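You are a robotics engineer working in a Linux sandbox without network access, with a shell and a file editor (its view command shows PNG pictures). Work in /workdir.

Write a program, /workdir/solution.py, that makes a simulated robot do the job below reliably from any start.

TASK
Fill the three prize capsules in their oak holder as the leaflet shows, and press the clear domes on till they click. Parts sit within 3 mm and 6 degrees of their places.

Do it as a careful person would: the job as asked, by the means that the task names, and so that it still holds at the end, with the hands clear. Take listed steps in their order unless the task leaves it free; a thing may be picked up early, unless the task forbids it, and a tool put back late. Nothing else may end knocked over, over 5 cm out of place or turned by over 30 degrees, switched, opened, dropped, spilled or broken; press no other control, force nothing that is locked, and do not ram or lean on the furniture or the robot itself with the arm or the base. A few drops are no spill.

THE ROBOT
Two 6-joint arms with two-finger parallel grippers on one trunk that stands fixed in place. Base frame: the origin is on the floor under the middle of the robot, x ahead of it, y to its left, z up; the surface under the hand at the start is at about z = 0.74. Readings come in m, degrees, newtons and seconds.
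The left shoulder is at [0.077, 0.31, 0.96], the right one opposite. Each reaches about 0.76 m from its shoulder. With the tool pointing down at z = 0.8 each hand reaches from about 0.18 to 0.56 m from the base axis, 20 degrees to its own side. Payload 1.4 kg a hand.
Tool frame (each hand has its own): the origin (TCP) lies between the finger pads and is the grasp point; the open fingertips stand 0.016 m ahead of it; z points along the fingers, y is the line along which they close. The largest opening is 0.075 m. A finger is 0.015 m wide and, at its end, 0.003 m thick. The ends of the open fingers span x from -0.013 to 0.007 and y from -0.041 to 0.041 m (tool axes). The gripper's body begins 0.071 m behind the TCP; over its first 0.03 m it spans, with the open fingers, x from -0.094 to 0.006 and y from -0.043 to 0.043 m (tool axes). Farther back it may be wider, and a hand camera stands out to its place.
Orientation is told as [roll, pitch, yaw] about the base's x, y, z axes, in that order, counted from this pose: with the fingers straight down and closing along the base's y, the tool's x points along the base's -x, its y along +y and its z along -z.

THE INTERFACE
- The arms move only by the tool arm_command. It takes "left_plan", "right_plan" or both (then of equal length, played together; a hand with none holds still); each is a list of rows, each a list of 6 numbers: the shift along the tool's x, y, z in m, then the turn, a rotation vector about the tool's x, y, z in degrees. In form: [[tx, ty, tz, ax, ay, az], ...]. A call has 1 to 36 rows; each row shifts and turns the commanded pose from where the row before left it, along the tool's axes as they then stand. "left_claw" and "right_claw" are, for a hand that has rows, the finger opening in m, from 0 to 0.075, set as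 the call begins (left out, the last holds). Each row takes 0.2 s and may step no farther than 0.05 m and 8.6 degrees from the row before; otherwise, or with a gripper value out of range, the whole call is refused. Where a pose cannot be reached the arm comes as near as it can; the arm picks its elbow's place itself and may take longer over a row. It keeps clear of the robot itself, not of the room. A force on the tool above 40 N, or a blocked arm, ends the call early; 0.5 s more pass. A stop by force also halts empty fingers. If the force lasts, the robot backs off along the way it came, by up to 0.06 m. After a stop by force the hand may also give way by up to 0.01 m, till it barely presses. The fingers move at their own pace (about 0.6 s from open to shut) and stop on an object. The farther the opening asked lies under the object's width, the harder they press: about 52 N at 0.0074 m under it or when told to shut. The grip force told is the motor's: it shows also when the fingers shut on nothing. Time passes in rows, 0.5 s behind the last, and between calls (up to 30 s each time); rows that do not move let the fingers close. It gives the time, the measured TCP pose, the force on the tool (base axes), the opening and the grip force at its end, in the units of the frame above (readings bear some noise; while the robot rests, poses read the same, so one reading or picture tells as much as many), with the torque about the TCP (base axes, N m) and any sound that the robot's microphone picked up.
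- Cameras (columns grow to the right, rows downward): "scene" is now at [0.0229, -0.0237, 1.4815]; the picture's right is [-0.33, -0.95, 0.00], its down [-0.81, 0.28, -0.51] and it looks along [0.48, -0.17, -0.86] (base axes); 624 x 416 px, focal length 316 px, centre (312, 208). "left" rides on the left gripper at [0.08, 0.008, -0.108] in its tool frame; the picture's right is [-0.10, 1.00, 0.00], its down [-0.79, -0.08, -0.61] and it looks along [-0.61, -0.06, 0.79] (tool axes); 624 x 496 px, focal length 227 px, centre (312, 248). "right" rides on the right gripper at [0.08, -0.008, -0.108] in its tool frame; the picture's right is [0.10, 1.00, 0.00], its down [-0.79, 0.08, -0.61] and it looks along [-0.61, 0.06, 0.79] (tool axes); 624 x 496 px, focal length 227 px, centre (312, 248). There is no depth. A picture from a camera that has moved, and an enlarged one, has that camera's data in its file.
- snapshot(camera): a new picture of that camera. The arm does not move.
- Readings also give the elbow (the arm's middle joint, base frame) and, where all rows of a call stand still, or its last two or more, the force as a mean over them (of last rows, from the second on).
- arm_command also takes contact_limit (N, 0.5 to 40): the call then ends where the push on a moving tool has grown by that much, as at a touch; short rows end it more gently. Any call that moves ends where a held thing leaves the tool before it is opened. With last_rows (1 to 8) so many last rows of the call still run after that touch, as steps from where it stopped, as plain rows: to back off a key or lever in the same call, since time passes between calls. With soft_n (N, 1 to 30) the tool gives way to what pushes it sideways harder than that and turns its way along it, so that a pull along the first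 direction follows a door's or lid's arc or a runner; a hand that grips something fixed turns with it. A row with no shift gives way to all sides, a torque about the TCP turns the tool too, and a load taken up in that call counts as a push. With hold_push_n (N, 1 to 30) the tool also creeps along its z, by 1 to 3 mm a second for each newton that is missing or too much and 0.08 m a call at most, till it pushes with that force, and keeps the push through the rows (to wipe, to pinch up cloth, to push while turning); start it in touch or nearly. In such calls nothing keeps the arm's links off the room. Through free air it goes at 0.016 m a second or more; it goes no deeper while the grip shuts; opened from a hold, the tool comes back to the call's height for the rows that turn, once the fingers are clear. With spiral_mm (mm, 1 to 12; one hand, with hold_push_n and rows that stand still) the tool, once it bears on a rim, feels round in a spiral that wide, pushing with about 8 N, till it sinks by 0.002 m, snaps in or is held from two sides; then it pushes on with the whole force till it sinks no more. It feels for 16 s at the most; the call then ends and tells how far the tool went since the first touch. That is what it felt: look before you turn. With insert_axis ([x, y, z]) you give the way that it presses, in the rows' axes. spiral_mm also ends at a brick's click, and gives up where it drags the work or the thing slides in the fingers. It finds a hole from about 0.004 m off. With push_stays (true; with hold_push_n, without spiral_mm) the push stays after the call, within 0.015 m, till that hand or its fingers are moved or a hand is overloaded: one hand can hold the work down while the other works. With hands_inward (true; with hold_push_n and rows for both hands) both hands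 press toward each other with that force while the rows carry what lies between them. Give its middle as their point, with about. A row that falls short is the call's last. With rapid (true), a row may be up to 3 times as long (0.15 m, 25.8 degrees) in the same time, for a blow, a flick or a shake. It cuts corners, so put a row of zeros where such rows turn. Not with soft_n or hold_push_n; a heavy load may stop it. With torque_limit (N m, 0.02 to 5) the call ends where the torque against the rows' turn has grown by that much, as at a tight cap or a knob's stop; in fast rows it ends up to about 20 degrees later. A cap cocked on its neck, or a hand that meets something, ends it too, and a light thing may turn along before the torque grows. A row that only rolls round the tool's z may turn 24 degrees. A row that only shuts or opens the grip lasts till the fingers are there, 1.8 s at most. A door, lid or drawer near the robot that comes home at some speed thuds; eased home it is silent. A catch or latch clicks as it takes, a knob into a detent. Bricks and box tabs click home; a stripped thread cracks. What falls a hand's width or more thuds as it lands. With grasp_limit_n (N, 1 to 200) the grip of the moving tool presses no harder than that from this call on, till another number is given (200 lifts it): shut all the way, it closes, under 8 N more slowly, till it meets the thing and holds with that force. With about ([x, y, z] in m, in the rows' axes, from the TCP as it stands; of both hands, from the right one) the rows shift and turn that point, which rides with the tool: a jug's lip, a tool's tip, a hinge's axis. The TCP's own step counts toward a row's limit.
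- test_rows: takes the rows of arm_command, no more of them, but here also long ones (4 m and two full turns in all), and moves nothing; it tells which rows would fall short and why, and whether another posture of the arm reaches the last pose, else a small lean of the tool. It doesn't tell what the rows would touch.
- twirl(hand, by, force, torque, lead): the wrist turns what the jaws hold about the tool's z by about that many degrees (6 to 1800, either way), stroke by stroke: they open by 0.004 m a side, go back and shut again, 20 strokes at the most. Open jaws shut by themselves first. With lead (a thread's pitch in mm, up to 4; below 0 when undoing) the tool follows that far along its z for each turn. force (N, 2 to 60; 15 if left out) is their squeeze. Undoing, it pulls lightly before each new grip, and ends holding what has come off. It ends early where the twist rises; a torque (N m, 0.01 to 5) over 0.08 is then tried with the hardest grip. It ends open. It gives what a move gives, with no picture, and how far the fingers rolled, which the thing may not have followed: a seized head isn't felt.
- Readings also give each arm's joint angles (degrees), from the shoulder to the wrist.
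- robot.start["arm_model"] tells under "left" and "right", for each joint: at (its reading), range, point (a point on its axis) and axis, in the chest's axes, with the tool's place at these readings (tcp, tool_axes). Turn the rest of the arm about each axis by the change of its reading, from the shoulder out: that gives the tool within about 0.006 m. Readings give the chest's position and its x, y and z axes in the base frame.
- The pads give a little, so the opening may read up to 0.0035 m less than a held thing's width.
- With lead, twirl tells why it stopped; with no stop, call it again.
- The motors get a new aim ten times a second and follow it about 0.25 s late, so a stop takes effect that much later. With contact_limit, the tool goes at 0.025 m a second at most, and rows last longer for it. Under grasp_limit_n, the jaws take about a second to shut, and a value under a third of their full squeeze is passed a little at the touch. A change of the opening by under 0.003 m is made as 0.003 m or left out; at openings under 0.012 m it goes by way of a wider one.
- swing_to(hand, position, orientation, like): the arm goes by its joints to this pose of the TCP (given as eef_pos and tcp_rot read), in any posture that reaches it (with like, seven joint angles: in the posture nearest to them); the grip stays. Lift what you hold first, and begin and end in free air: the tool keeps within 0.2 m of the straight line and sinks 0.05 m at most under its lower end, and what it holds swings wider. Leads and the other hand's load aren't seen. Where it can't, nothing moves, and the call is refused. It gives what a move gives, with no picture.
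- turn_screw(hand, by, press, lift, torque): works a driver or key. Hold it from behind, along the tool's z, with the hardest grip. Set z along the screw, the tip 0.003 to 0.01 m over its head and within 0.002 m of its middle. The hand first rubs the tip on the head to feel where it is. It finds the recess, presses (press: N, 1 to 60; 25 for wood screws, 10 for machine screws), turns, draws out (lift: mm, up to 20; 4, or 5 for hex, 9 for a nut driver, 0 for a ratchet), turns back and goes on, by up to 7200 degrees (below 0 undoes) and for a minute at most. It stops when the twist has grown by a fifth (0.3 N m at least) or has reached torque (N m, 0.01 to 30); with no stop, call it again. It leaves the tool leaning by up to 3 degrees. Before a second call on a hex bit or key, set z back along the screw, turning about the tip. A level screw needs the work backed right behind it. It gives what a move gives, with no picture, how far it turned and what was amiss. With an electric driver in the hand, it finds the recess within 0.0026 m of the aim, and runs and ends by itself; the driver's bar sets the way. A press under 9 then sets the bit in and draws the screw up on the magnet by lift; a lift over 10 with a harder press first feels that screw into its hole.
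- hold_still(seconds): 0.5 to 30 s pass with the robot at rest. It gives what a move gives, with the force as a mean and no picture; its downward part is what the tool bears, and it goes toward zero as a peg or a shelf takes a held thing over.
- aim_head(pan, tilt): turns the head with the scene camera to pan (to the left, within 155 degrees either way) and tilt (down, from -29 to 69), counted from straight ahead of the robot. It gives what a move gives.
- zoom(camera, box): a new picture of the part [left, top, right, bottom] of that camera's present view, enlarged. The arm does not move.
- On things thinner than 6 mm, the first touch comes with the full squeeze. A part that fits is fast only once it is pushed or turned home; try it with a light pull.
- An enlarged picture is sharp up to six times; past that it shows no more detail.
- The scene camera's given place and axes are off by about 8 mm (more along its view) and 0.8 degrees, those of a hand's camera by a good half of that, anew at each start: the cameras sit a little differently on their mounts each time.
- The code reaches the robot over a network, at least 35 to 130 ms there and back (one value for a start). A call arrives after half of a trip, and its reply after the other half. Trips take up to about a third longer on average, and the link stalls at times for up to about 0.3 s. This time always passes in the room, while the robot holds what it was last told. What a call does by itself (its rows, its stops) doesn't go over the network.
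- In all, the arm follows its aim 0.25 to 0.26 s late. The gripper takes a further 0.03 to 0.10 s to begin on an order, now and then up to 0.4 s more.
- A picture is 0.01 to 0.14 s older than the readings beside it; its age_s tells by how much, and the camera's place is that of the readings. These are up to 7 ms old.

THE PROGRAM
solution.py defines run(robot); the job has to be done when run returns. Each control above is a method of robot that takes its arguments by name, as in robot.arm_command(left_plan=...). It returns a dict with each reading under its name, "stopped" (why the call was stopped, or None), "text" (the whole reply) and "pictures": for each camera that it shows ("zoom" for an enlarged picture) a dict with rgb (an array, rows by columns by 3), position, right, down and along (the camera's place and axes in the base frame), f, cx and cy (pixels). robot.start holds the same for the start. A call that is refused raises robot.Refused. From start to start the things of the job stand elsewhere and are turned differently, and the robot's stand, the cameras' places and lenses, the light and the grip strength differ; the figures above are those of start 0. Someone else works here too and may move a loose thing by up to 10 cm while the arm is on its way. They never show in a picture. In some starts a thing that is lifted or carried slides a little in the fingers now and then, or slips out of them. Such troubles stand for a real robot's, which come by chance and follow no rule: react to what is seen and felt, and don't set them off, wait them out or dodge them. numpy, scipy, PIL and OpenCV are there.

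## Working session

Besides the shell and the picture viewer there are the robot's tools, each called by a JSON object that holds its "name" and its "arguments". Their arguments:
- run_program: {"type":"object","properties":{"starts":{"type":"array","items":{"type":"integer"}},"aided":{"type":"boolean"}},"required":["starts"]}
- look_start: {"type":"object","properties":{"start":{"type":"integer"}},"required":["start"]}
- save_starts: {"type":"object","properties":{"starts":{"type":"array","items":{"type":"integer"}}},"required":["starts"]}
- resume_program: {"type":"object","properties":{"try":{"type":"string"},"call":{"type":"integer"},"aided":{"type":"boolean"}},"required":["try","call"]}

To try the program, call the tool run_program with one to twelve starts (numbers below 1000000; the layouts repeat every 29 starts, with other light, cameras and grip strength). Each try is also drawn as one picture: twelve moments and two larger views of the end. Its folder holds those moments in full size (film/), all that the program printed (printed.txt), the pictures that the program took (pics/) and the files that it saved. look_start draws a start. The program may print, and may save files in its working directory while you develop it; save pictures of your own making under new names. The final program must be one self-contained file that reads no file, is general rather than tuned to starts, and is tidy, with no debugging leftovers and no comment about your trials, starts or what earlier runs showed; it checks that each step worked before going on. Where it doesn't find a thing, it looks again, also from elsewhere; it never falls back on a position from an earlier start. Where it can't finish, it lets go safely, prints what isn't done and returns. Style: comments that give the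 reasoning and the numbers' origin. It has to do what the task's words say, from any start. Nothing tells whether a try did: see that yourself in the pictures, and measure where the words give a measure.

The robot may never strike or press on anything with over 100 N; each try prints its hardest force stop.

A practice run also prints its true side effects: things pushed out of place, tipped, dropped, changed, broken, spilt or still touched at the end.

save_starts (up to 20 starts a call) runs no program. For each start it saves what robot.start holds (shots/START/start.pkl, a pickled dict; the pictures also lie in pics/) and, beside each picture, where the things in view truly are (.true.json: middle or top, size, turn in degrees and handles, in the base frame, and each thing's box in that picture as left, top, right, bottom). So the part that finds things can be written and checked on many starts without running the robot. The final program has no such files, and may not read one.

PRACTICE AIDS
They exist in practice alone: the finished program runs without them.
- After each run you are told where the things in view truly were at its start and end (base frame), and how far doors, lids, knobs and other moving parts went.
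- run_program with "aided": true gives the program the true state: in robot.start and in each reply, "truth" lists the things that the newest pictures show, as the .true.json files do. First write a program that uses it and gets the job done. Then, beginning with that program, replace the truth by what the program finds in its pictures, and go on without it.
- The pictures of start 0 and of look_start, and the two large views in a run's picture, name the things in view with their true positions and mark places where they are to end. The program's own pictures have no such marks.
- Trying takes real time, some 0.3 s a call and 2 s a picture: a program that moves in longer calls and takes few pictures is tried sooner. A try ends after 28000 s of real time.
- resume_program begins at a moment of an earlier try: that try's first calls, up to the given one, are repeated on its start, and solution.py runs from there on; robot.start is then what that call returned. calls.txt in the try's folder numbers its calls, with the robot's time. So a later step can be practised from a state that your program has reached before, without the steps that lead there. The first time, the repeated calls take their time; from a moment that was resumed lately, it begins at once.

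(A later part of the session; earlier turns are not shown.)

```bash
cd /workdir && cat src/c_vision.py
```

```text
# ---------------------------------------------------------------- pictures

def given_camera(picture):
    axes = np.c_[picture["right"], picture["down"], picture["along"]]
    return pose(picture["position"], Rotation.from_matrix(axes).as_matrix())


def enlarged(robot, name, camera, focal, centre, points):
    """A picture of that camera which just holds the points, enlarged six times at the most."""
    local = apply(inverse(camera), points)
    pixels = np.clip(centre + focal * local[:, :2] / np.maximum(local[:, 2:], 5 * MM), 0, 2 * centre)
    low, high = pixels.min(0), pixels.max(0)
    half = centre * np.clip(((high - low) / 2 / centre).max(), 1 / 6, 1)
    middle = np.clip((low + high) / 2, half, 2 * centre - half)
    box = [float(value) for value in (*(middle - half), *(middle + half))]
    return robot.zoom(camera=name, box=box)["pictures"]["zoom"]


def around(shape, where, margin):
    """Corners of a box that holds the thing with a margin."""
    low, high = shape.points.min(0) - margin, shape.points.max(0) + margin
    return apply(where, np.stack(np.meshgrid(*zip(low, high)), -1).reshape(-1, 3))


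def white_balance(picture):
    """Gains that make the table, which fills most of the picture, grey."""
    table = np.median(picture["rgb"].reshape(-1, 3), 0)
    return table.mean() / table


def obstructed(eye, points, solids, margin):
    """Which lines from the eye to the points cut one of these convex solids, grown by the margin."""
    hidden = np.zeros(len(points), bool)
    for faces in solids:
        at_eye = faces[:, :3] @ eye + faces[:, 3] - margin
        nearing = at_eye - (points @ faces[:, :3].T + faces[:, 3] - margin)
        share = at_eye / np.where(nearing == 0, 1e-12, nearing)
        enters = np.where(nearing >= 0, share, 0).max(1)
        leaves = np.where(nearing < 0, share, 1).min(1)
        hidden |= np.maximum(enters, 0) < np.minimum(leaves, 1)
    return hidden


class View:
    """A picture with the best known pose of its camera; gains take out its colour cast."""

    def __init__(self, picture, camera, gains=(1, 1, 1)):
        self.rgb = picture["rgb"].astype(np.float32) * np.float32(gains)
        self.focal, self.centre = picture["f"], np.array([picture["cx"], picture["cy"]])
        self.size = np.array(self.rgb.shape[1::-1])
        self.camera = camera
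        smooth = cv2.GaussianBlur(self.rgb, (0, 0), 0.8)
        self.tone = np.sqrt(smooth + 8)  # the root lets edges in shadow count as well
        red, green, blue = cv2.split(smooth)
        a, b = red - (green + blue) / 2, (green - blue) * 0.866
        self.hue = np.degrees(np.arctan2(b, a))  # glare adds white, which leaves the hue alone
        self.chroma = np.hypot(a, b) / (smooth.max(2) + 20)
        self.grains, self.colours = {}, {}
        self.blockers, self.faces = [], []

    def behind(self, blockers):
        """The same view, knowing that these convex pieces hide what lies behind them."""
        view = copy.copy(self)
        view.blockers = [piece for piece in blockers if self.overlaps(piece)]
        view.faces = [faces_of(piece) for piece in view.blockers]
        return view

    def seen_from(self, frame):
        """The same view, told in the axes of that frame."""
        view = copy.copy(self)
        view.camera = inverse(frame) @ self.camera
        return view.behind([apply(inverse(frame), piece) for piece in self.blockers])

    def overlaps(self, piece):
        pixels = self.project(piece)
        return np.all(pixels.max(0) > 0) and np.all(pixels.min(0) < self.size)

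    def hides(self, points):
        """Which points' lines of sight pass through a blocker, or within 0.8 mm of it."""
        return obstructed(self.camera[:3, 3], points, self.faces, 0.8 * MM)

    def local(self, points):
        return (np.asarray(points) - self.camera[:3, 3]) @ self.camera[:3, :3]

    def project(self, points):
        local = self.local(points)
        return self.centre + self.focal * local[..., :2] / np.maximum(local[..., 2:], 5 * MM)

    def rays(self, pixels):
        flat = (np.asarray(pixels, float) - self.centre) / self.focal
        return np.concatenate([flat, np.ones_like(flat[..., :1])], -1) @ self.camera[:3, :3].T

    def on_level(self, pixels, z):
        rays, eye = self.rays(pixels), self.camera[:3, 3]
        return eye + rays * (z - eye[2]) / rays[..., 2:]

    def scale(self, point):
        """Pixels per metre at that point."""
        return self.focal / self.local(point)[2]

    def shows(self, pixels, margin=2):
        return np.all((pixels > margin) & (pixels < self.size - margin), -1)

    def likeness(self, shape):
        """From 0 to 1 for each pixel: how well it has that thing's colour."""
        if shape.colour not in self.colours:
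            hue, hue_range, chroma = shape.colour
            off = np.abs((self.hue - hue + 180) % 360 - 180) / hue_range
            strong = np.clip(self.chroma / chroma * 1.5 - 1, 0, 1)
            self.colours[shape.colour] = np.clip(2.5 - 2 * off, 0, 1) * strong
        return self.colours[shape.colour]

    def grain(self, width):
        """The way that edges run, as cosine and sine of twice their angle; faint ones count too."""
        width = round(width)
        if width not in self.grains:
            grey = cv2.GaussianBlur(self.tone.mean(2), (0, 0), 0.35 * width)
            down, right = np.gradient(grey)
            field = np.dstack([right ** 2 - down ** 2, 2 * right * down])
            self.grains[width] = field / (right ** 2 + down ** 2 + (0.12 / width) ** 2)[..., None]
        return self.grains[width]

    def uncovered(self, pieces):
        """1 where none of these convex pieces covers the picture, else 0."""
        mask = np.ones(self.rgb.shape[:2], np.float32)
        for piece in pieces:
            cv2.fillConvexPoly(mask, np.int32(hull_of(self.project(piece))), 0)
        return mask


def sample(image, pixels):
    """Image values at an array (rows, columns, 2) of pixel places; a pixel's middle is at .5."""
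    return cv2.remap(image, (pixels - 0.5).astype(np.float32), None, cv2.INTER_LINEAR,
                     borderMode=cv2.BORDER_REPLICATE)


def hull_order(pixels):
    return cv2.convexHull(pixels.astype(np.float32), returnPoints=False)[:, 0]


def hull_of(pixels):
    return pixels[hull_order(pixels)]


def outward(polygon):
    along = np.roll(polygon, -1, 0) - polygon
    length = np.linalg.norm(along, axis=1) + 1e-9
    return np.c_[along[:, 1], -along[:, 0]] / length[:, None], length


def outside(polygon, pixels):
    """How far pixels lie outside a convex polygon (below 0 inside)."""
    normals = outward(polygon)[0]
    return (pixels @ normals.T - (polygon * normals).sum(1)).max(-1)


def placed(shape, where):
    return [apply(where, piece) for piece in shape.pieces]


def edges_of(view, shape, where, count):
    """Points on the edges that the thing shows: own place, normal in the picture, and the
    number of the edge (first the pieces' outlines, then the creases)."""
    pixels = [view.project(piece) for piece in placed(shape, where)]
    orders = [hull_order(p) for p in pixels]
    hulls = [p[order] for p, order in zip(pixels, orders)]
    loops = [piece[order] for piece, order in zip(shape.pieces, orders)] + list(shape.creases)
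    spacing = max(min(outward(hull_of(np.vstack(hulls)))[1].sum(), view.size.sum()) / count, 1.0)
    eye = apply(inverse(where), view.camera[:3, 3])
    points, normals, numbers = [], [], []
    for i, loop in enumerate(loops):
        normal, length = outward(view.project(apply(where, loop)))
        middle = view.project(apply(where, loop.mean(0)))
        normal *= np.sign(((view.project(apply(where, loop)) - middle) * normal).sum())
        ends = np.cumsum(length)
        run = np.arange(spacing / 2, ends[-1], max(spacing, ends[-1] / (4 * count)))
        side = np.searchsorted(ends, run)
        share = 1 - (ends[side] - run) / length[side]
        at = loop[side] + share[:, None] * (np.roll(loop, -1, 0)[side] - loop[side])
        seen = view.project(apply(where, at))
        beyond = np.array([outside(hull, seen) for hull in hulls])
        if i < len(hulls):
            keep = (np.all(np.delete(beyond, i, 0) > 0.3, 0) | shape.clear) & (at[:, 2] > shape.cut)
        else:  # where a crease runs along the outline, it counts once
            keep = (beyond.min(0) < -1.5) & ~obstructed(eye, at, shape.solids, -0.05 * MM)
        points.append(at[keep])
        normals.append(normal[side][keep])
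        numbers.append(np.full(keep.sum(), i))
    return np.vstack(points), np.vstack(normals), np.concatenate(numbers)


def visible_edges(view, shape, where, count=240):
    """The same for the edges that nothing else hides, with their share of all."""
    points, normals, numbers = edges_of(view, shape, where, count)
    world = apply(where, points)
    keep = view.shows(view.project(world)) & ~view.hides(world)
    return points[keep], normals[keep], numbers[keep], keep.sum() / max(len(keep), 1)


def slopes(image, pixels, normals, reach):
    """The image's slope along each normal: (offsets, slopes by point, offset and channel)."""
    step = 0.5 if reach < 6 else 1.0
    offsets = np.arange(-np.ceil(reach) - 2 * step, np.ceil(reach) + 2.1 * step, step)
    values = sample(image, pixels[:, None] + normals[:, None] * offsets[None, :, None])
    values = values.reshape(len(pixels), len(offsets), -1)
    return offsets[1:-1], (values[:, 2:] - values[:, :-2]) / (2 * step)


def peaks(offsets, strength, reach):
    """The nearest strong peak of each row, to a fraction of a pixel: (offset, strength)."""
    middle = strength[:, 1:-1]
    is_peak = (middle >= strength[:, :-2]) & (middle >= strength[:, 2:])
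    merit = is_peak * np.sqrt(np.maximum(middle, 0)) * np.exp(-0.5 * (offsets[1:-1] / reach) ** 2)
    rows, best = np.arange(len(strength)), merit.argmax(1) + 1
    before, top, after = (strength[rows, best + k] for k in (-1, 0, 1))
    fine = np.clip((before - after) / np.minimum(2 * (before - 2 * top + after), -1e-9), -0.5, 0.5)
    return offsets[best] + fine * (offsets[1] - offsets[0]), top * (merit.max(1) > 0)


# Where a thing was found. support is the share of its visible edges that the picture has too,
# visible the share of its edges in sight, information the inverse of the pose's covariance.
Fit = namedtuple("Fit", "where support visible information")


def fit(view, shape, guess, sigma, reach, start=None):
    """Move a thing's model till its edges lie on the picture's.

    guess and sigma are what is known beforehand; edges are sought up to reach (m) away.
    While the reach is long the outline is sought by its colour, so other edges don't lure it.
    """
    where = guess if start is None else start
    scale = view.scale(where[:3, 3])
    last = max(2.0, 0.5 * MM * scale)
    reach = max(reach * scale, last)
    reaches = np.r_[np.geomspace(reach, last, 2 + int(3 * np.log(reach / last))), last, last]
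    for reach in reaches:
        points, normals, numbers, visible = visible_edges(view, shape, where)
        if len(points) < 15:
            return Fit(where, 0.0, visible, np.zeros((6, 6)))
        pixels = view.project(apply(where, points))
        offsets, slope = slopes(view.tone, pixels, normals, reach)
        if shape.signs:  # white shows best in blue, even over the yellow of oak
            contrast = -1.7 * slope[..., 2] * np.take(shape.signs, numbers)[:, None]
        else:
            contrast = np.linalg.norm(slope, axis=2)
        if shape.colour and reach > 2 * last:
            outline = numbers < len(shape.pieces)
            contrast[outline] = -2 * slopes(view.likeness(shape), pixels, normals, reach)[1][outline, :, 0]
        offset, strength = peaks(offsets, contrast, reach)
        found = strength > 0.12
        targets = pixels + normals * offset[:, None]
        for _ in range(4):
            world = apply(where, points)
            local = view.local(world)
            miss = ((targets - view.project(world)) * normals).sum(1)
            pull = np.c_[normals, -(normals * local[:, :2]).sum(1) / local[:, 2]]
            pull = (pull * view.focal / local[:, 2:]) @ view.camera[:3, :3].T
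            jacobian = np.c_[pull, np.cross(world - where[:3, 3], pull)]
            # Neighbouring points err alike, so each is trusted only to half the reach.
            weight = found / (1 + (miss / (0.3 * reach)) ** 2) ** 2 / (0.5 * reach) ** 2
            information = jacobian.T @ (jacobian * weight[:, None])
            step = np.linalg.solve(information + np.diag(sigma ** -2.0),
                                   jacobian.T @ (weight * miss) + gap(where, guess) / sigma ** 2)
            where = nudged(where, step)
    # The outline and each crease count alike: long edges may lie on a shadow's, small holes won't.
    groups = np.maximum(numbers - len(shape.pieces) + 1, 0)
    weights = 1 / np.maximum(np.bincount(groups), 30)[groups]
    return Fit(where, np.average(found & (np.abs(miss) < 0.45 * last), weights=weights), visible, information)


def level_grid(reach, step):
    ticks = np.arange(-reach, reach + step / 2, step)
    return np.stack(np.meshgrid(ticks, ticks, [0.0]), -1).reshape(-1, 3)


def search(view, shape, guess, reach, step):
    """Try the thing at every point of a level grid round the guess; gives the best (score, pose).

    The score, up to 1, is for edges that run the right way and, where the thing has a colour,
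    for that colour just inside its outline and not outside.
    """
    shifts = level_grid(reach, step)
    points, normals, numbers = edges_of(view, shape, guess, 48)
    if not len(points):  # it would be a mere speck
        return 0.0, guess
    pixels = view.project(apply(guess, points) + shifts[:, None])
    slack = max(1.5, step * view.scale(guess[:3, 3]))
    depth = view.local(guess[:3, 3])[2]
    in_front = [piece for piece in view.blockers if view.local(piece)[:, 2].min() < depth]
    known = view.shows(pixels) * sample(view.uncovered(in_front), pixels)
    doubled = np.c_[normals[:, 0] ** 2 - normals[:, 1] ** 2, 2 * normals[:, 0] * normals[:, 1]]
    merit = (sample(view.grain(slack), pixels) * doubled).sum(-1)
    if shape.colour:
        inner, outer = (sample(view.likeness(shape), pixels + k * slack * normals) for k in (-1.5, 1.5))
        merit = np.where(numbers < len(shape.pieces), 0.3 * merit + 0.7 * (inner - outer), merit)
    scores = (merit * known).sum(1) / np.maximum(known.sum(1), 0.4 * len(points) + 1)
    return scores.max(), shifted(guess, shifts[scores.argmax()])


def hunt(view, shape, guesses, sigma, reach, step, keep=4):
    """Search round each guess, fit the most promising finds, and give the best fit.

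    A fit may stick on a neighbouring edge, so the best is begun again from all sides, mostly
    along what the picture fixes least, till that no longer helps.
    """
    finds = sorted((search(view, shape, guess, reach, step) for guess in guesses), key=lambda f: -f[0])
    fits = [(fit(view, shape, where, sigma, 1.5 * step), where) for _, where in finds[:keep]]
    best, guess = max(fits, key=lambda pair: pair[0].support)
    draws = np.random.default_rng(0)
    for _ in range(4):
        firmness = best.information / np.trace(best.information[:3, :3] + 1e-9) / (0.6 * step) ** 2
        root = np.linalg.cholesky(np.linalg.inv(firmness + np.diag(sigma ** -2.0)))
        starts = [nudged(best.where, root @ draw * sign) for draw in draws.normal(size=(2, 6)) for sign in (1, -1)]
        other = max((fit(view, shape, guess, sigma, 2 * step, start) for start in starts), key=lambda f: f.support)
        if other.support < best.support + 0.02:
            break
        best = other
    return best


def variants(where, rises=(0,), yaws=(0,)):
    """The pose raised by each rise (mm) and turned by each yaw (degrees)."""
    return [nudged(where, np.r_[UP * rise * MM, UP * yaw * DEG]) for rise in rises for yaw in yaws]


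def loop_signs(view, charm, poses):
    """For each of these poses of a charm, what its loop's place says for it (below 0: against).

    The loop is a shiny ring of 1.75 mm radius. From afar it is a glint just outside the outline,
    from near by a ridge that runs all the way round. What is out of sight counts neither way.
    """
    scale = view.scale(poses[0][:3, 3])
    grey = cv2.GaussianBlur(view.tone.mean(2), (0, 0), 0.1 * MM * scale)
    glint = np.abs(grey - cv2.medianBlur(np.uint8(grey * 15), 2 * int(MM * scale) + 1) / np.float32(15))
    margin = np.ones((2 * int(0.5 * MM * scale + 1) + 1,) * 2)
    shifts = level_grid(1 * MM, 0.25 * MM)[:, None]
    signs = []
    for where in poses:
        rings = [apply(where, charm.loop + shifts + ring(r * MM, 0, count=32)) for r in (0.9, 1.75, 2.6)]
        pixels, free = view.project(rings[1]), view.uncovered(placed(charm, where))
        in_sight = ~view.hides(rings[1].reshape(-1, 3)).reshape(pixels.shape[:2])
        inner, on, outer = (sample(view.tone, view.project(points)) for points in rings)
        ridge = np.sqrt(np.clip(((on - inner) * (on - outer)).sum(-1), 0, 1))
        as_ring = np.mean((ridge - 0.12) * sample(free, pixels) * in_sight, 1).max()
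        as_glint = np.mean((sample(glint, pixels) - 0.15) * sample(cv2.erode(free, margin), pixels) * in_sight)
        signs.append(as_glint + 0.6 * as_ring)
    return np.array(signs)


def charm_in(view, charm, cup, yaws):
    """The pose of the charm on the floor of this cup (a Thing), at one of these yaws (degrees).

    In there its sides are too dark for edges, so its lit top is matched as an area, in the
    picture redrawn as if seen from straight above. The loop decides between like ways round.
    """
    cell, half, reach = 0.15 * MM, 130, 40  # the last two in cells
    ticks = np.arange(-half, half + 1) * cell
    plane = np.dstack([*np.meshgrid(ticks, ticks), np.full((len(ticks),) * 2, CUP_FLOOR + 11.2 * MM)])
    pixels = view.project(apply(cup.where, plane))
    at_rim = view.on_level(pixels, cup.where[2, 3] + CUP_HEIGHT) - cup.where[:3, 3]
    in_sight = np.hypot(at_rim[..., 0], at_rim[..., 1]) < CUP_MOUTH - 1 * MM
    own, other = (np.cos((shape.colour[0] - np.array([0, 120, 240])) * DEG) for shape in (charm, cup.shape))
    tint = sample(view.rgb, pixels) @ (own - other)  # above 0 for the charm's colour, below for the cup's
    share = np.clip((tint / max(np.percentile(tint[in_sight], 90), 1) - 0.1) / 0.8, 0, 1) * in_sight
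    votes, scores, poses = np.float32(2 * share - in_sight), [], []
    for yaw in np.multiply(yaws, DEG):
        face = np.zeros((2 * (half - reach) + 1,) * 2, np.uint8)
        for sector in charm.face:
            corners = sector @ turn(UP * yaw)[:2, :2].T / cell + half - reach
            cv2.fillConvexPoly(face, np.int32(hull_of(corners) * 16), 1, shift=4)
        match = cv2.matchTemplate(votes, cv2.GaussianBlur(np.float32(face), (0, 0), 2), cv2.TM_CCORR)
        _, score, _, place = cv2.minMaxLoc(match)
        scores.append(score / max(share.sum(), 1))
        poses.append(cup.where @ upright([*(np.array(place) - reach) * cell, CUP_FLOOR], yaw))
    scores = np.array(scores)
    best = np.flatnonzero(scores >= maximum_filter1d(scores, 61, mode="wrap"))
    ways = [(scores[k], way) for k in best for way in ways_round(charm, poses[k])]
    signs = loop_signs(view.behind(rim_pieces(cup.where)), charm, [way for _, way in ways])
    return ways[np.argmax([score for score, _ in ways] + 0.5 * signs)][1]


def ways_round(charm, where):
    """The poses in which a charm has the same outline as in this one."""
    return variants(where, yaws=np.arange(charm.folds) * 360 / charm.folds)
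```

```bash
cd /workdir && cat src/d_arm.py
```

```text
# ---------------------------------------------------------------- arms

JOINTS = [0, 1, 3, 4, 5, 6]  # the third of the seven readings belongs to no joint


class Chain:
    """An arm's kinematics as robot.start gives them; works on many poses at once."""

    def __init__(self, model, chest):
        self.zero, self.limits = np.radians(model["at"])[JOINTS], np.radians(model["range"])[JOINTS]
        self.points = np.array(model["point"])[JOINTS] + chest
        self.axes = np.array(model["axis"])[JOINTS]
        self.axes /= np.linalg.norm(self.axes, axis=1)[:, None]
        axes = Rotation.from_matrix(np.transpose(model["tool_axes"])).as_matrix()
        self.tool = pose(np.array(model["tcp"]) + chest, axes)
        self.twists = np.zeros((6, 4, 4))
        for twist, axis, point in zip(self.twists, self.axes, self.points):
            twist[:3, :3], twist[:3, 3] = np.cross(np.eye(3), axis), np.cross(point, axis)

    def forward(self, joints):
        """Tool poses (n, 4, 4) and their Jacobians (n, 6, 6)."""
        frames = np.tile(np.eye(4), (len(joints), 1, 1))
        axes, points = np.zeros((2, len(joints), 6, 3))
        for j, twist in enumerate(self.twists):
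            axes[:, j] = frames[:, :3, :3] @ self.axes[j]
            points[:, j] = frames[:, :3, :3] @ self.points[j] + frames[:, :3, 3]
            angle = (joints[:, j] - self.zero[j])[:, None, None]
            frames = frames @ (np.eye(4) + np.sin(angle) * twist + (1 - np.cos(angle)) * (twist @ twist))
        tools = frames @ self.tool
        levers = np.cross(axes, tools[:, None, :3, 3] - points)
        return tools, np.concatenate([levers, axes], 2).transpose(0, 2, 1)

    def solve(self, targets, joints=None):
        """Joint angles for the poses, elbow up, and which poses they do reach."""
        if joints is None:
            azimuth = self.azimuth(targets)
            joints = np.tile(np.radians([0, 30, 90, 40, 90, 0]), (len(targets), 1))
            joints[:, 0], joints[:, 5] = -azimuth, wrap(heading_of(targets) - azimuth)
        for _ in range(25):
            tools, jacobians = self.forward(joints)
            turns = turn_of(targets[:, :3, :3] @ tools[:, :3, :3].transpose(0, 2, 1))
            miss = np.c_[targets[:, :3, 3] - tools[:, :3, 3], turns]
            if np.abs(miss).max() < 1e-5:
                break
            across = jacobians.transpose(0, 2, 1)
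            step = np.linalg.solve(across @ jacobians + 2e-5 * np.eye(6), across @ miss[..., None])[..., 0]
            joints = joints + step / np.maximum(1, np.abs(step).max(1, keepdims=True) / 0.4)
        return joints, np.abs(miss).max(1) < 0.3 * MM

    def azimuth(self, poses):
        return np.arctan2(poses[..., 1, 3] - self.points[0, 1], poses[..., 0, 3] - self.points[0, 0])


def heading_of(tools):
    """Where the hand faces: 0 when it closes along y with its camera on the robot's side."""
    return np.arctan2(-tools[..., 0, 1], tools[..., 1, 1])


def hand_axes(heading, lean):
    """The tool's axes with the fingertips leaning forward, away from the camera's side."""
    return turn(UP * heading) @ turn([0, -lean, 0]) @ POINTING_DOWN


class Arm:
    """One arm with its camera. All poses that go in and out are true ones, as far as known.

    errors holds what the readings miss: the base's pose (6), each joint's offset (6), each
    joint's give under the hand's weight (6) and the camera's pose on the hand (6).
    """

    # What the task leads one to expect of these errors.
    EXPECTED = np.r_[spread(12, 6, 0.5, 1.5), np.full(6, 2 * DEG), np.full(6, 2 * DEG),
                     spread(5, 5, 0.5, 0.5)]
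    # N m per radian: a joint's torque over its lag behind the command, as the readings give them.
    STIFFNESS = np.array([80, 80, 80, 10, 10, 10])

    def __init__(self, robot, side):
        self.robot, self.side = robot, side
        self.chain = Chain(robot.start["arm_model"][side], np.array(robot.start["chest position"]))
        picture = robot.start["pictures"][side]
        self.lens = picture["f"], np.array([picture["cx"], picture["cy"]])
        self.mount = inverse(tool_pose(robot.start, side)) @ given_camera(picture)
        self.errors, self.sightings, self.gains = np.zeros(24), [], np.ones(3)
        self.parked = self.shut = self.clicked = False
        self.note(robot.start)

    def note(self, reply):
        self.reply = reply
        self.clicked |= any(line.startswith("heard") and ("snap" in line or "click" in line)
                            for line in reply.get("text", "").splitlines())
        self.reading, self.width = tool_pose(reply, self.side), reply[self.side + "_grip_width"]
        coarse = np.radians(reply[self.side + "_joint angles"])[None, JOINTS]
        self.joints = self.chain.solve(self.reading[None], coarse)[0][0]  # the pose has more digits
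        return reply

    # ---- the error model

    def bent(self, joints, errors):
        """What is to be added to the joints' readings; a Jacobian's z row is the weight's lever."""
        return errors[6:12] + errors[12:18] * self.chain.forward(joints)[1][:, 2]

    def base(self, errors):
        foot = pose(self.chain.points[0])
        return nudged(foot, errors[:6]) @ inverse(foot)

    def tools_at(self, joints, errors):
        return self.base(errors) @ self.chain.forward(joints + self.bent(joints, errors))[0]

    def joints_for(self, tools):
        """The readings at which the tool truly has these poses, and which can be had."""
        true, reached = self.chain.solve(inverse(self.base(self.errors)) @ tools)
        return true - self.bent(true - self.bent(true, self.errors), self.errors), reached

    def ease(self, tools):
        """For each pose, how far the joints stay from their stops (below 0: out of reach)."""
        joints, reached = self.joints_for(tools)
        room = np.minimum(joints - self.chain.limits[:, 0], self.chain.limits[:, 1] - joints)
        room[:, 2] = (room[:, 2] - 14 * DEG) / 2  # a nearly straight arm can't be steered along its length
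        return np.where(reached, room.min(1), -1.0)

    @property
    def tool(self):
        return self.tools_at(self.joints[None], self.errors)[0]

    @property
    def force(self):
        return np.array(self.reply.get(self.side + "_mean force", self.reply[self.side + "_force"]))

    @property
    def holding(self):
        return self.shut and self.width > 8 * MM

    @property
    def eye(self):
        """The camera's pose on the hand."""
        return nudged(self.mount, self.errors[18:])

    @property
    def camera(self):
        return self.tool @ self.eye

    def learn(self, view, found, true_place, on_hand=False):
        """Refit the errors, now that a thing of known place (on_hand: in tool axes) was seen."""
        # Backlash, which the model leaves out, is some 0.7 mm and 0.15 degrees at the holder.
        slack = spread(0.1, 0.1, 0.3, 0.3) if on_hand else spread(0.7, 0.7, 0.15, 0.15)
        unseen = spread(100, 100, 30, 30)  # a few straight edges leave some of the pose open
        doubt = np.linalg.inv(found.information + np.diag(unseen ** -2.0)) + np.diag(slack ** 2)
        weights = np.linalg.inv(np.linalg.cholesky(doubt))
        self.sightings.append((self.joints, inverse(view.camera) @ found.where, true_place, weights, on_hand))
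        joints, seen, places, weights, on_hand = map(np.array, zip(*self.sightings))

        def misses(scaled):
            errors = scaled * self.EXPECTED
            tools = np.where(on_hand[:, None, None], np.eye(4), self.tools_at(joints, errors))
            poses = tools @ nudged(self.mount, errors[18:]) @ seen
            turns = turn_of(poses[:, :3, :3] @ places[:, :3, :3].transpose(0, 2, 1))
            miss = np.c_[poses[:, :3, 3] - places[:, :3, 3], turns]
            return np.r_[(weights @ miss[..., None]).ravel(), scaled]

        best = least_squares(misses, self.errors / self.EXPECTED, loss="soft_l1", f_scale=3, xtol=1e-4)
        self.errors = best.x * self.EXPECTED

    # ---- pictures

    def rest(self):
        """Wait till the arm is still: a picture is older than the readings beside it."""
        for _ in range(5):
            before = self.reading
            self.note(self.robot.hold_still(seconds=0.5))
            if np.all(np.abs(gap(before, self.reading)) < spread(0.5, 0.5, 0.2, 0.2)):
                break

    def picture(self, points, still=False):
        """A picture, enlarged to just hold these points; that also exposes it for them."""
        if not still:
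            self.rest()
        return enlarged(self.robot, self.side, self.camera, *self.lens, points)

    def look(self, points, blockers=(), still=False):
        return self.view(self.picture(points, still), blockers)

    def view(self, picture, blockers=()):
        hand = [apply(self.tool, piece) for piece in hand_pieces(self.width)]
        return View(picture, self.camera, self.gains).behind(hand + list(blockers))

    # ---- moves

    def send(self, poses, rest=3, claw=None, **options):
        """Command the steps between these poses (as read).

        The arm creeps on for 0.5 s, hence the still rows; over them the force reads as a mean.
        """
        steps = [inverse(before) @ after for before, after in zip(poses, poses[1:])]
        rows = [[*map(float, step[:3, 3]), *map(float, np.degrees(turn_of(step[:3, :3])))] for step in steps]
        rows += [[0] * 6] * rest
        if claw is not None:
            options[self.side + "_claw"], self.shut = float(min(claw, 0.075)), claw == 0
        self.parked = False
        for first in range(0, len(rows), 36):
            reply = self.note(self.robot.arm_command(**{self.side + "_plan": rows[first:first + 36]}, **options))
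            if reply["stopped"]:
                raise Trouble("the %s arm was stopped: %s" % (self.side, reply["stopped"]))

    def open(self, width):
        self.send([], rest=4, claw=width)

    def close(self, force):
        """Touch softly first: a hard first touch jolts the part, and throws about what lies in it."""
        for limit in (4, force):
            self.send([], rest=7, claw=0, grasp_limit_n=limit)  # under a limit the jaws take a second

    def route(self, start, end, pace):
        """Poses, one for each row, that take the joints gently from start to end, by pace a row at most."""
        tools = self.chain.forward(np.linspace(start, end, 11))[0]
        steps = np.array([gap(before, after) for before, after in zip(tools, tools[1:])])
        rows = len(steps) * np.max(np.linalg.norm(steps.reshape(-1, 2, 3), axis=2) / [pace, 7 * DEG])
        share = np.linspace(0, 1, int(1.5 * rows) + 2)[:, None]  # midway it is half again as fast
        return list(self.chain.forward(start + (end - start) * share ** 2 * (3 - 2 * share))[0])

    def reach(self, tools):
        joints, reached = self.joints_for(np.array(tools))
        if not reached.all():
            raise Trouble("the %s arm doesn't reach" % self.side)
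        return joints

    def sweep(self, tool, pace=35 * MM, **options):
        """To the pose by the joints' shortest way, which keeps them all in range."""
        self.send(self.route(self.joints, self.reach([tool])[0], pace), **options)

    def line(self, tool, pace=15 * MM):
        """Straight to the pose, by pace a row at most; slower where the joints have far to turn."""
        joints = self.reach([tool])
        way = gap(self.reading, self.chain.forward(joints)[0][0])
        length = max(np.linalg.norm(way[:3]), 0.3 * np.abs(joints - self.joints).max())  # 0.3 m: a link
        count = int(max(length / pace, np.linalg.norm(way[3:]) / (5 * DEG))) + 1
        self.send([nudged(self.reading, way * k / count) for k in range(count + 1)])

    def settle(self, tool, across=1 * MM, height=1.5 * MM):
        """Bring the tool to within so much of the pose; gives False if something is in its way.

        Friction leaves it short of its aim, so what is left is commanded again. Turning back in
        height takes 7 mm of command; twice as much without effect means a touch, of some 4 N.
        A stretched arm is stiffer, so there the force tells of it first.
        """
        lag = np.zeros(3)
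        for k in range(20):
            before = self.tool
            miss = gap(before, tool)
            if np.hypot(*miss[:2]) < across * (1 + k / 20) and abs(miss[2]) < height * (1 + k / 20):
                break
            miss[2] *= abs(miss[2]) > height / 2
            self.line(nudged(before, 0.85 * miss), pace=4 * MM)
            lag += 0.85 * miss[:3] - gap(before, self.tool)[:3]
            if np.linalg.norm(lag) > 15 * MM or (self.force[2] > 4 and np.linalg.norm(self.force) > 9):
                self.line(shifted(self.tool, -0.7 * lag))
                return False
        return True

    def wind(self, step, pace=8 * MM):
        """Move the joints' aims by this step."""
        self.send(self.route(self.joints, self.joints + step, pace))

    def nod(self, rise):
        """Raise the tool with the shoulder alone.

        Along a straight line the elbow breaks loose first and drags the tool sideways.
        """
        self.wind(np.eye(6)[1] * rise / self.chain.forward(self.joints[None])[1][0, 2, 1])

    def bear(self, force, lever=(0, 0, 0)):
        """Push straight down, at this offset from the TCP; gives the joints' step that it took.

        The joints are springs. A command straight down would push outward too, with half the
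        force, so each joint is wound up by just the torque that the straight push asks of it.
        """
        bent = self.bent(self.joints[None], self.errors)[0]
        read, true = self.chain.forward(np.array([self.joints, self.joints + bent]))[1]
        felt = -np.r_[self.force, self.reply[self.side + "_wrist_torque"]]
        wanted = np.r_[-UP * force, np.cross(lever, -UP * force)]
        step = 0.85 * (true.T @ wanted - read.T @ felt) / self.STIFFNESS
        self.wind(step)
        return step

    def rub(self, way):
        """From just above a thing, press on it with some 2 N, slide it that way and leave it."""
        self.nod(-5 * MM)
        for _ in range(3):
            if self.force[2] < 1.3:
                self.bear(2)
        end = self.tool[:3, 3] + way * (1 + 1.2 * MM / np.linalg.norm(way))  # backlash swallows about so much
        for _ in range(12):
            miss = (end - self.tool[:3, 3]) * [1, 1, 0]
            if np.linalg.norm(miss) < 0.4 * MM or miss @ way < 0:
                break
            self.line(shifted(self.tool, 0.85 * miss), pace=2 * MM)
        self.bear(0.5)  # a wrist left wound up would drag the thing back as the load comes off
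        touching = self.tool[2, 3]
        for _ in range(4):
            if self.tool[2, 3] < touching + 2 * MM:
                self.nod(10 * MM)
        self.line(shifted(self.tool, UP * HOVER))

    def press(self, point, forces):
        """Push straight down on a point of the held thing with each force in turn, till it clicks."""
        lever, wound = point - self.tool[:3, 3], np.zeros(6)
        try:
            for force in forces:
                if not self.clicked:
                    wound += self.bear(force, lever)
        except Trouble:  # the jolt of the click may stop the arm, which then backs off by itself
            return
        self.wind(-0.9 * wound, 15 * MM)  # the rest has gone into the click; undoing that too would lift the cup

    # ---- calibration

    def viewpoints(self, holder, count):
        """Poses as unlike as may be, from which the whole holder shows above the fingertips."""
        draws = np.random.default_rng(0).uniform([-0.12, -0.1, 0.12, -50 * DEG, 0],
                                                 [0.05, 0.1, 0.2, 50 * DEG, 35 * DEG], (1500, 5))
        tools = np.array([pose(holder[:3, 3] + draw[:3], hand_axes(self.chain.azimuth(holder) + draw[3], draw[4]))
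                          for draw in draws])
        local = np.array([apply(inverse(tool @ self.mount) @ holder, HOLDER.points) for tool in tools])
        slant = local[..., :2] / local[..., 2:]  # tangents; the picture ends at 1.37 and 1.09
        tools = tools[np.all((slant > [-1.25, -0.95]) & (slant < [1.25, -0.15]), (1, 2))]
        tools = tools[self.ease(tools) > 12 * DEG]
        joints = self.joints_for(tools)[0] * [2, 2, 1, 1, 1, 0.6]  # the inner joints move the hand most
        chosen = [np.linalg.norm(joints - joints.mean(0), axis=1).argmin()]
        while len(chosen) < count:
            chosen.append(np.linalg.norm(joints[:, None] - joints[chosen], axis=2).min(1).argmax())
        return tools[chosen]

    def see_fingers(self):
        """Learn how the camera sits on the hand; gives whether the fingertips were made out."""
        tips = Shape("fingertips", [finger(side, self.width)[0] for side in (1, -1)], cut=0)
        view = View(self.picture(around(tips, self.tool, 12 * MM)), self.mount)
        guesses = variants(np.eye(4), range(-18, 19, 3))  # four times what the camera is usually off
        found = hunt(view, tips, guesses, spread(6, 6, 0.5, 0.5), 18 * MM, 1 * MM)
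        if found.support > 0.75:
            self.learn(view, found, np.eye(4), on_hand=True)
        return found.support > 0.75

    def calibrate(self, room):
        fingers, views, holder = False, 0, room.holder
        things = [piece for thing in room.things for piece in placed(*thing)]
        for tool in self.viewpoints(holder, 12):
            if self.ease(tool[None])[0] < 5 * DEG:  # what was learnt meanwhile may have put it out of reach
                continue
            self.sweep(tool, claw=0.075)
            fingers = fingers or self.see_fingers()
            # At first the holder may be 6 degrees and some centimetres from where it is expected.
            doubt, step = (10 * MM, 2 * MM) if views else (40 * MM, 4 * MM)
            picture = self.picture(around(HOLDER, holder, doubt))
            guesses = variants(holder, (-5, 0, 5)) if views else variants(holder, range(-32, 33, 8), range(-6, 7, 3))
            view = self.view(picture, things if views else ())
            found = hunt(view, HOLDER, guesses, spread(30, 30, 6, 6), doubt, step, keep=10)
            if found.support > 0.75:
                if not views:
                    self.gains = white_balance(picture)
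                self.learn(view, found, holder)
                views += 1
            if fingers and views >= 5:
                return
        raise Trouble("the %s hand's camera doesn't make out the holder or its fingers" % self.side)

    def tucked(self, tool, height, radius):
        """The pose lifted to that height at least, and drawn in to within that radius of the shoulder."""
        out = tool[:2, 3] - self.chain.points[0, :2]
        return shifted(tool, [*out * min(radius / np.linalg.norm(out) - 1, 0), max(height - tool[2, 3], 0)])

    def park(self):
        """Up and back, then to the robot's side, out of the head camera's way and the other arm's."""
        if not self.parked:
            # The tall things at the table's back begin some 0.57 m from the shoulders.
            above = np.array([self.tucked(self.tool, TABLE + rise, 0.52) for rise in np.arange(0.15, 0.06, -0.02)])
            above = above[self.ease(above) > 0]
            if len(above) and np.abs(above[0] - self.tool).max() > 20 * MM:
                self.line(above[0], pace=25 * MM)
            self.sweep(pose([0.22, 0.52 if self.side == "left" else -0.52, 1.0], POINTING_DOWN))
            self.parked = True
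```

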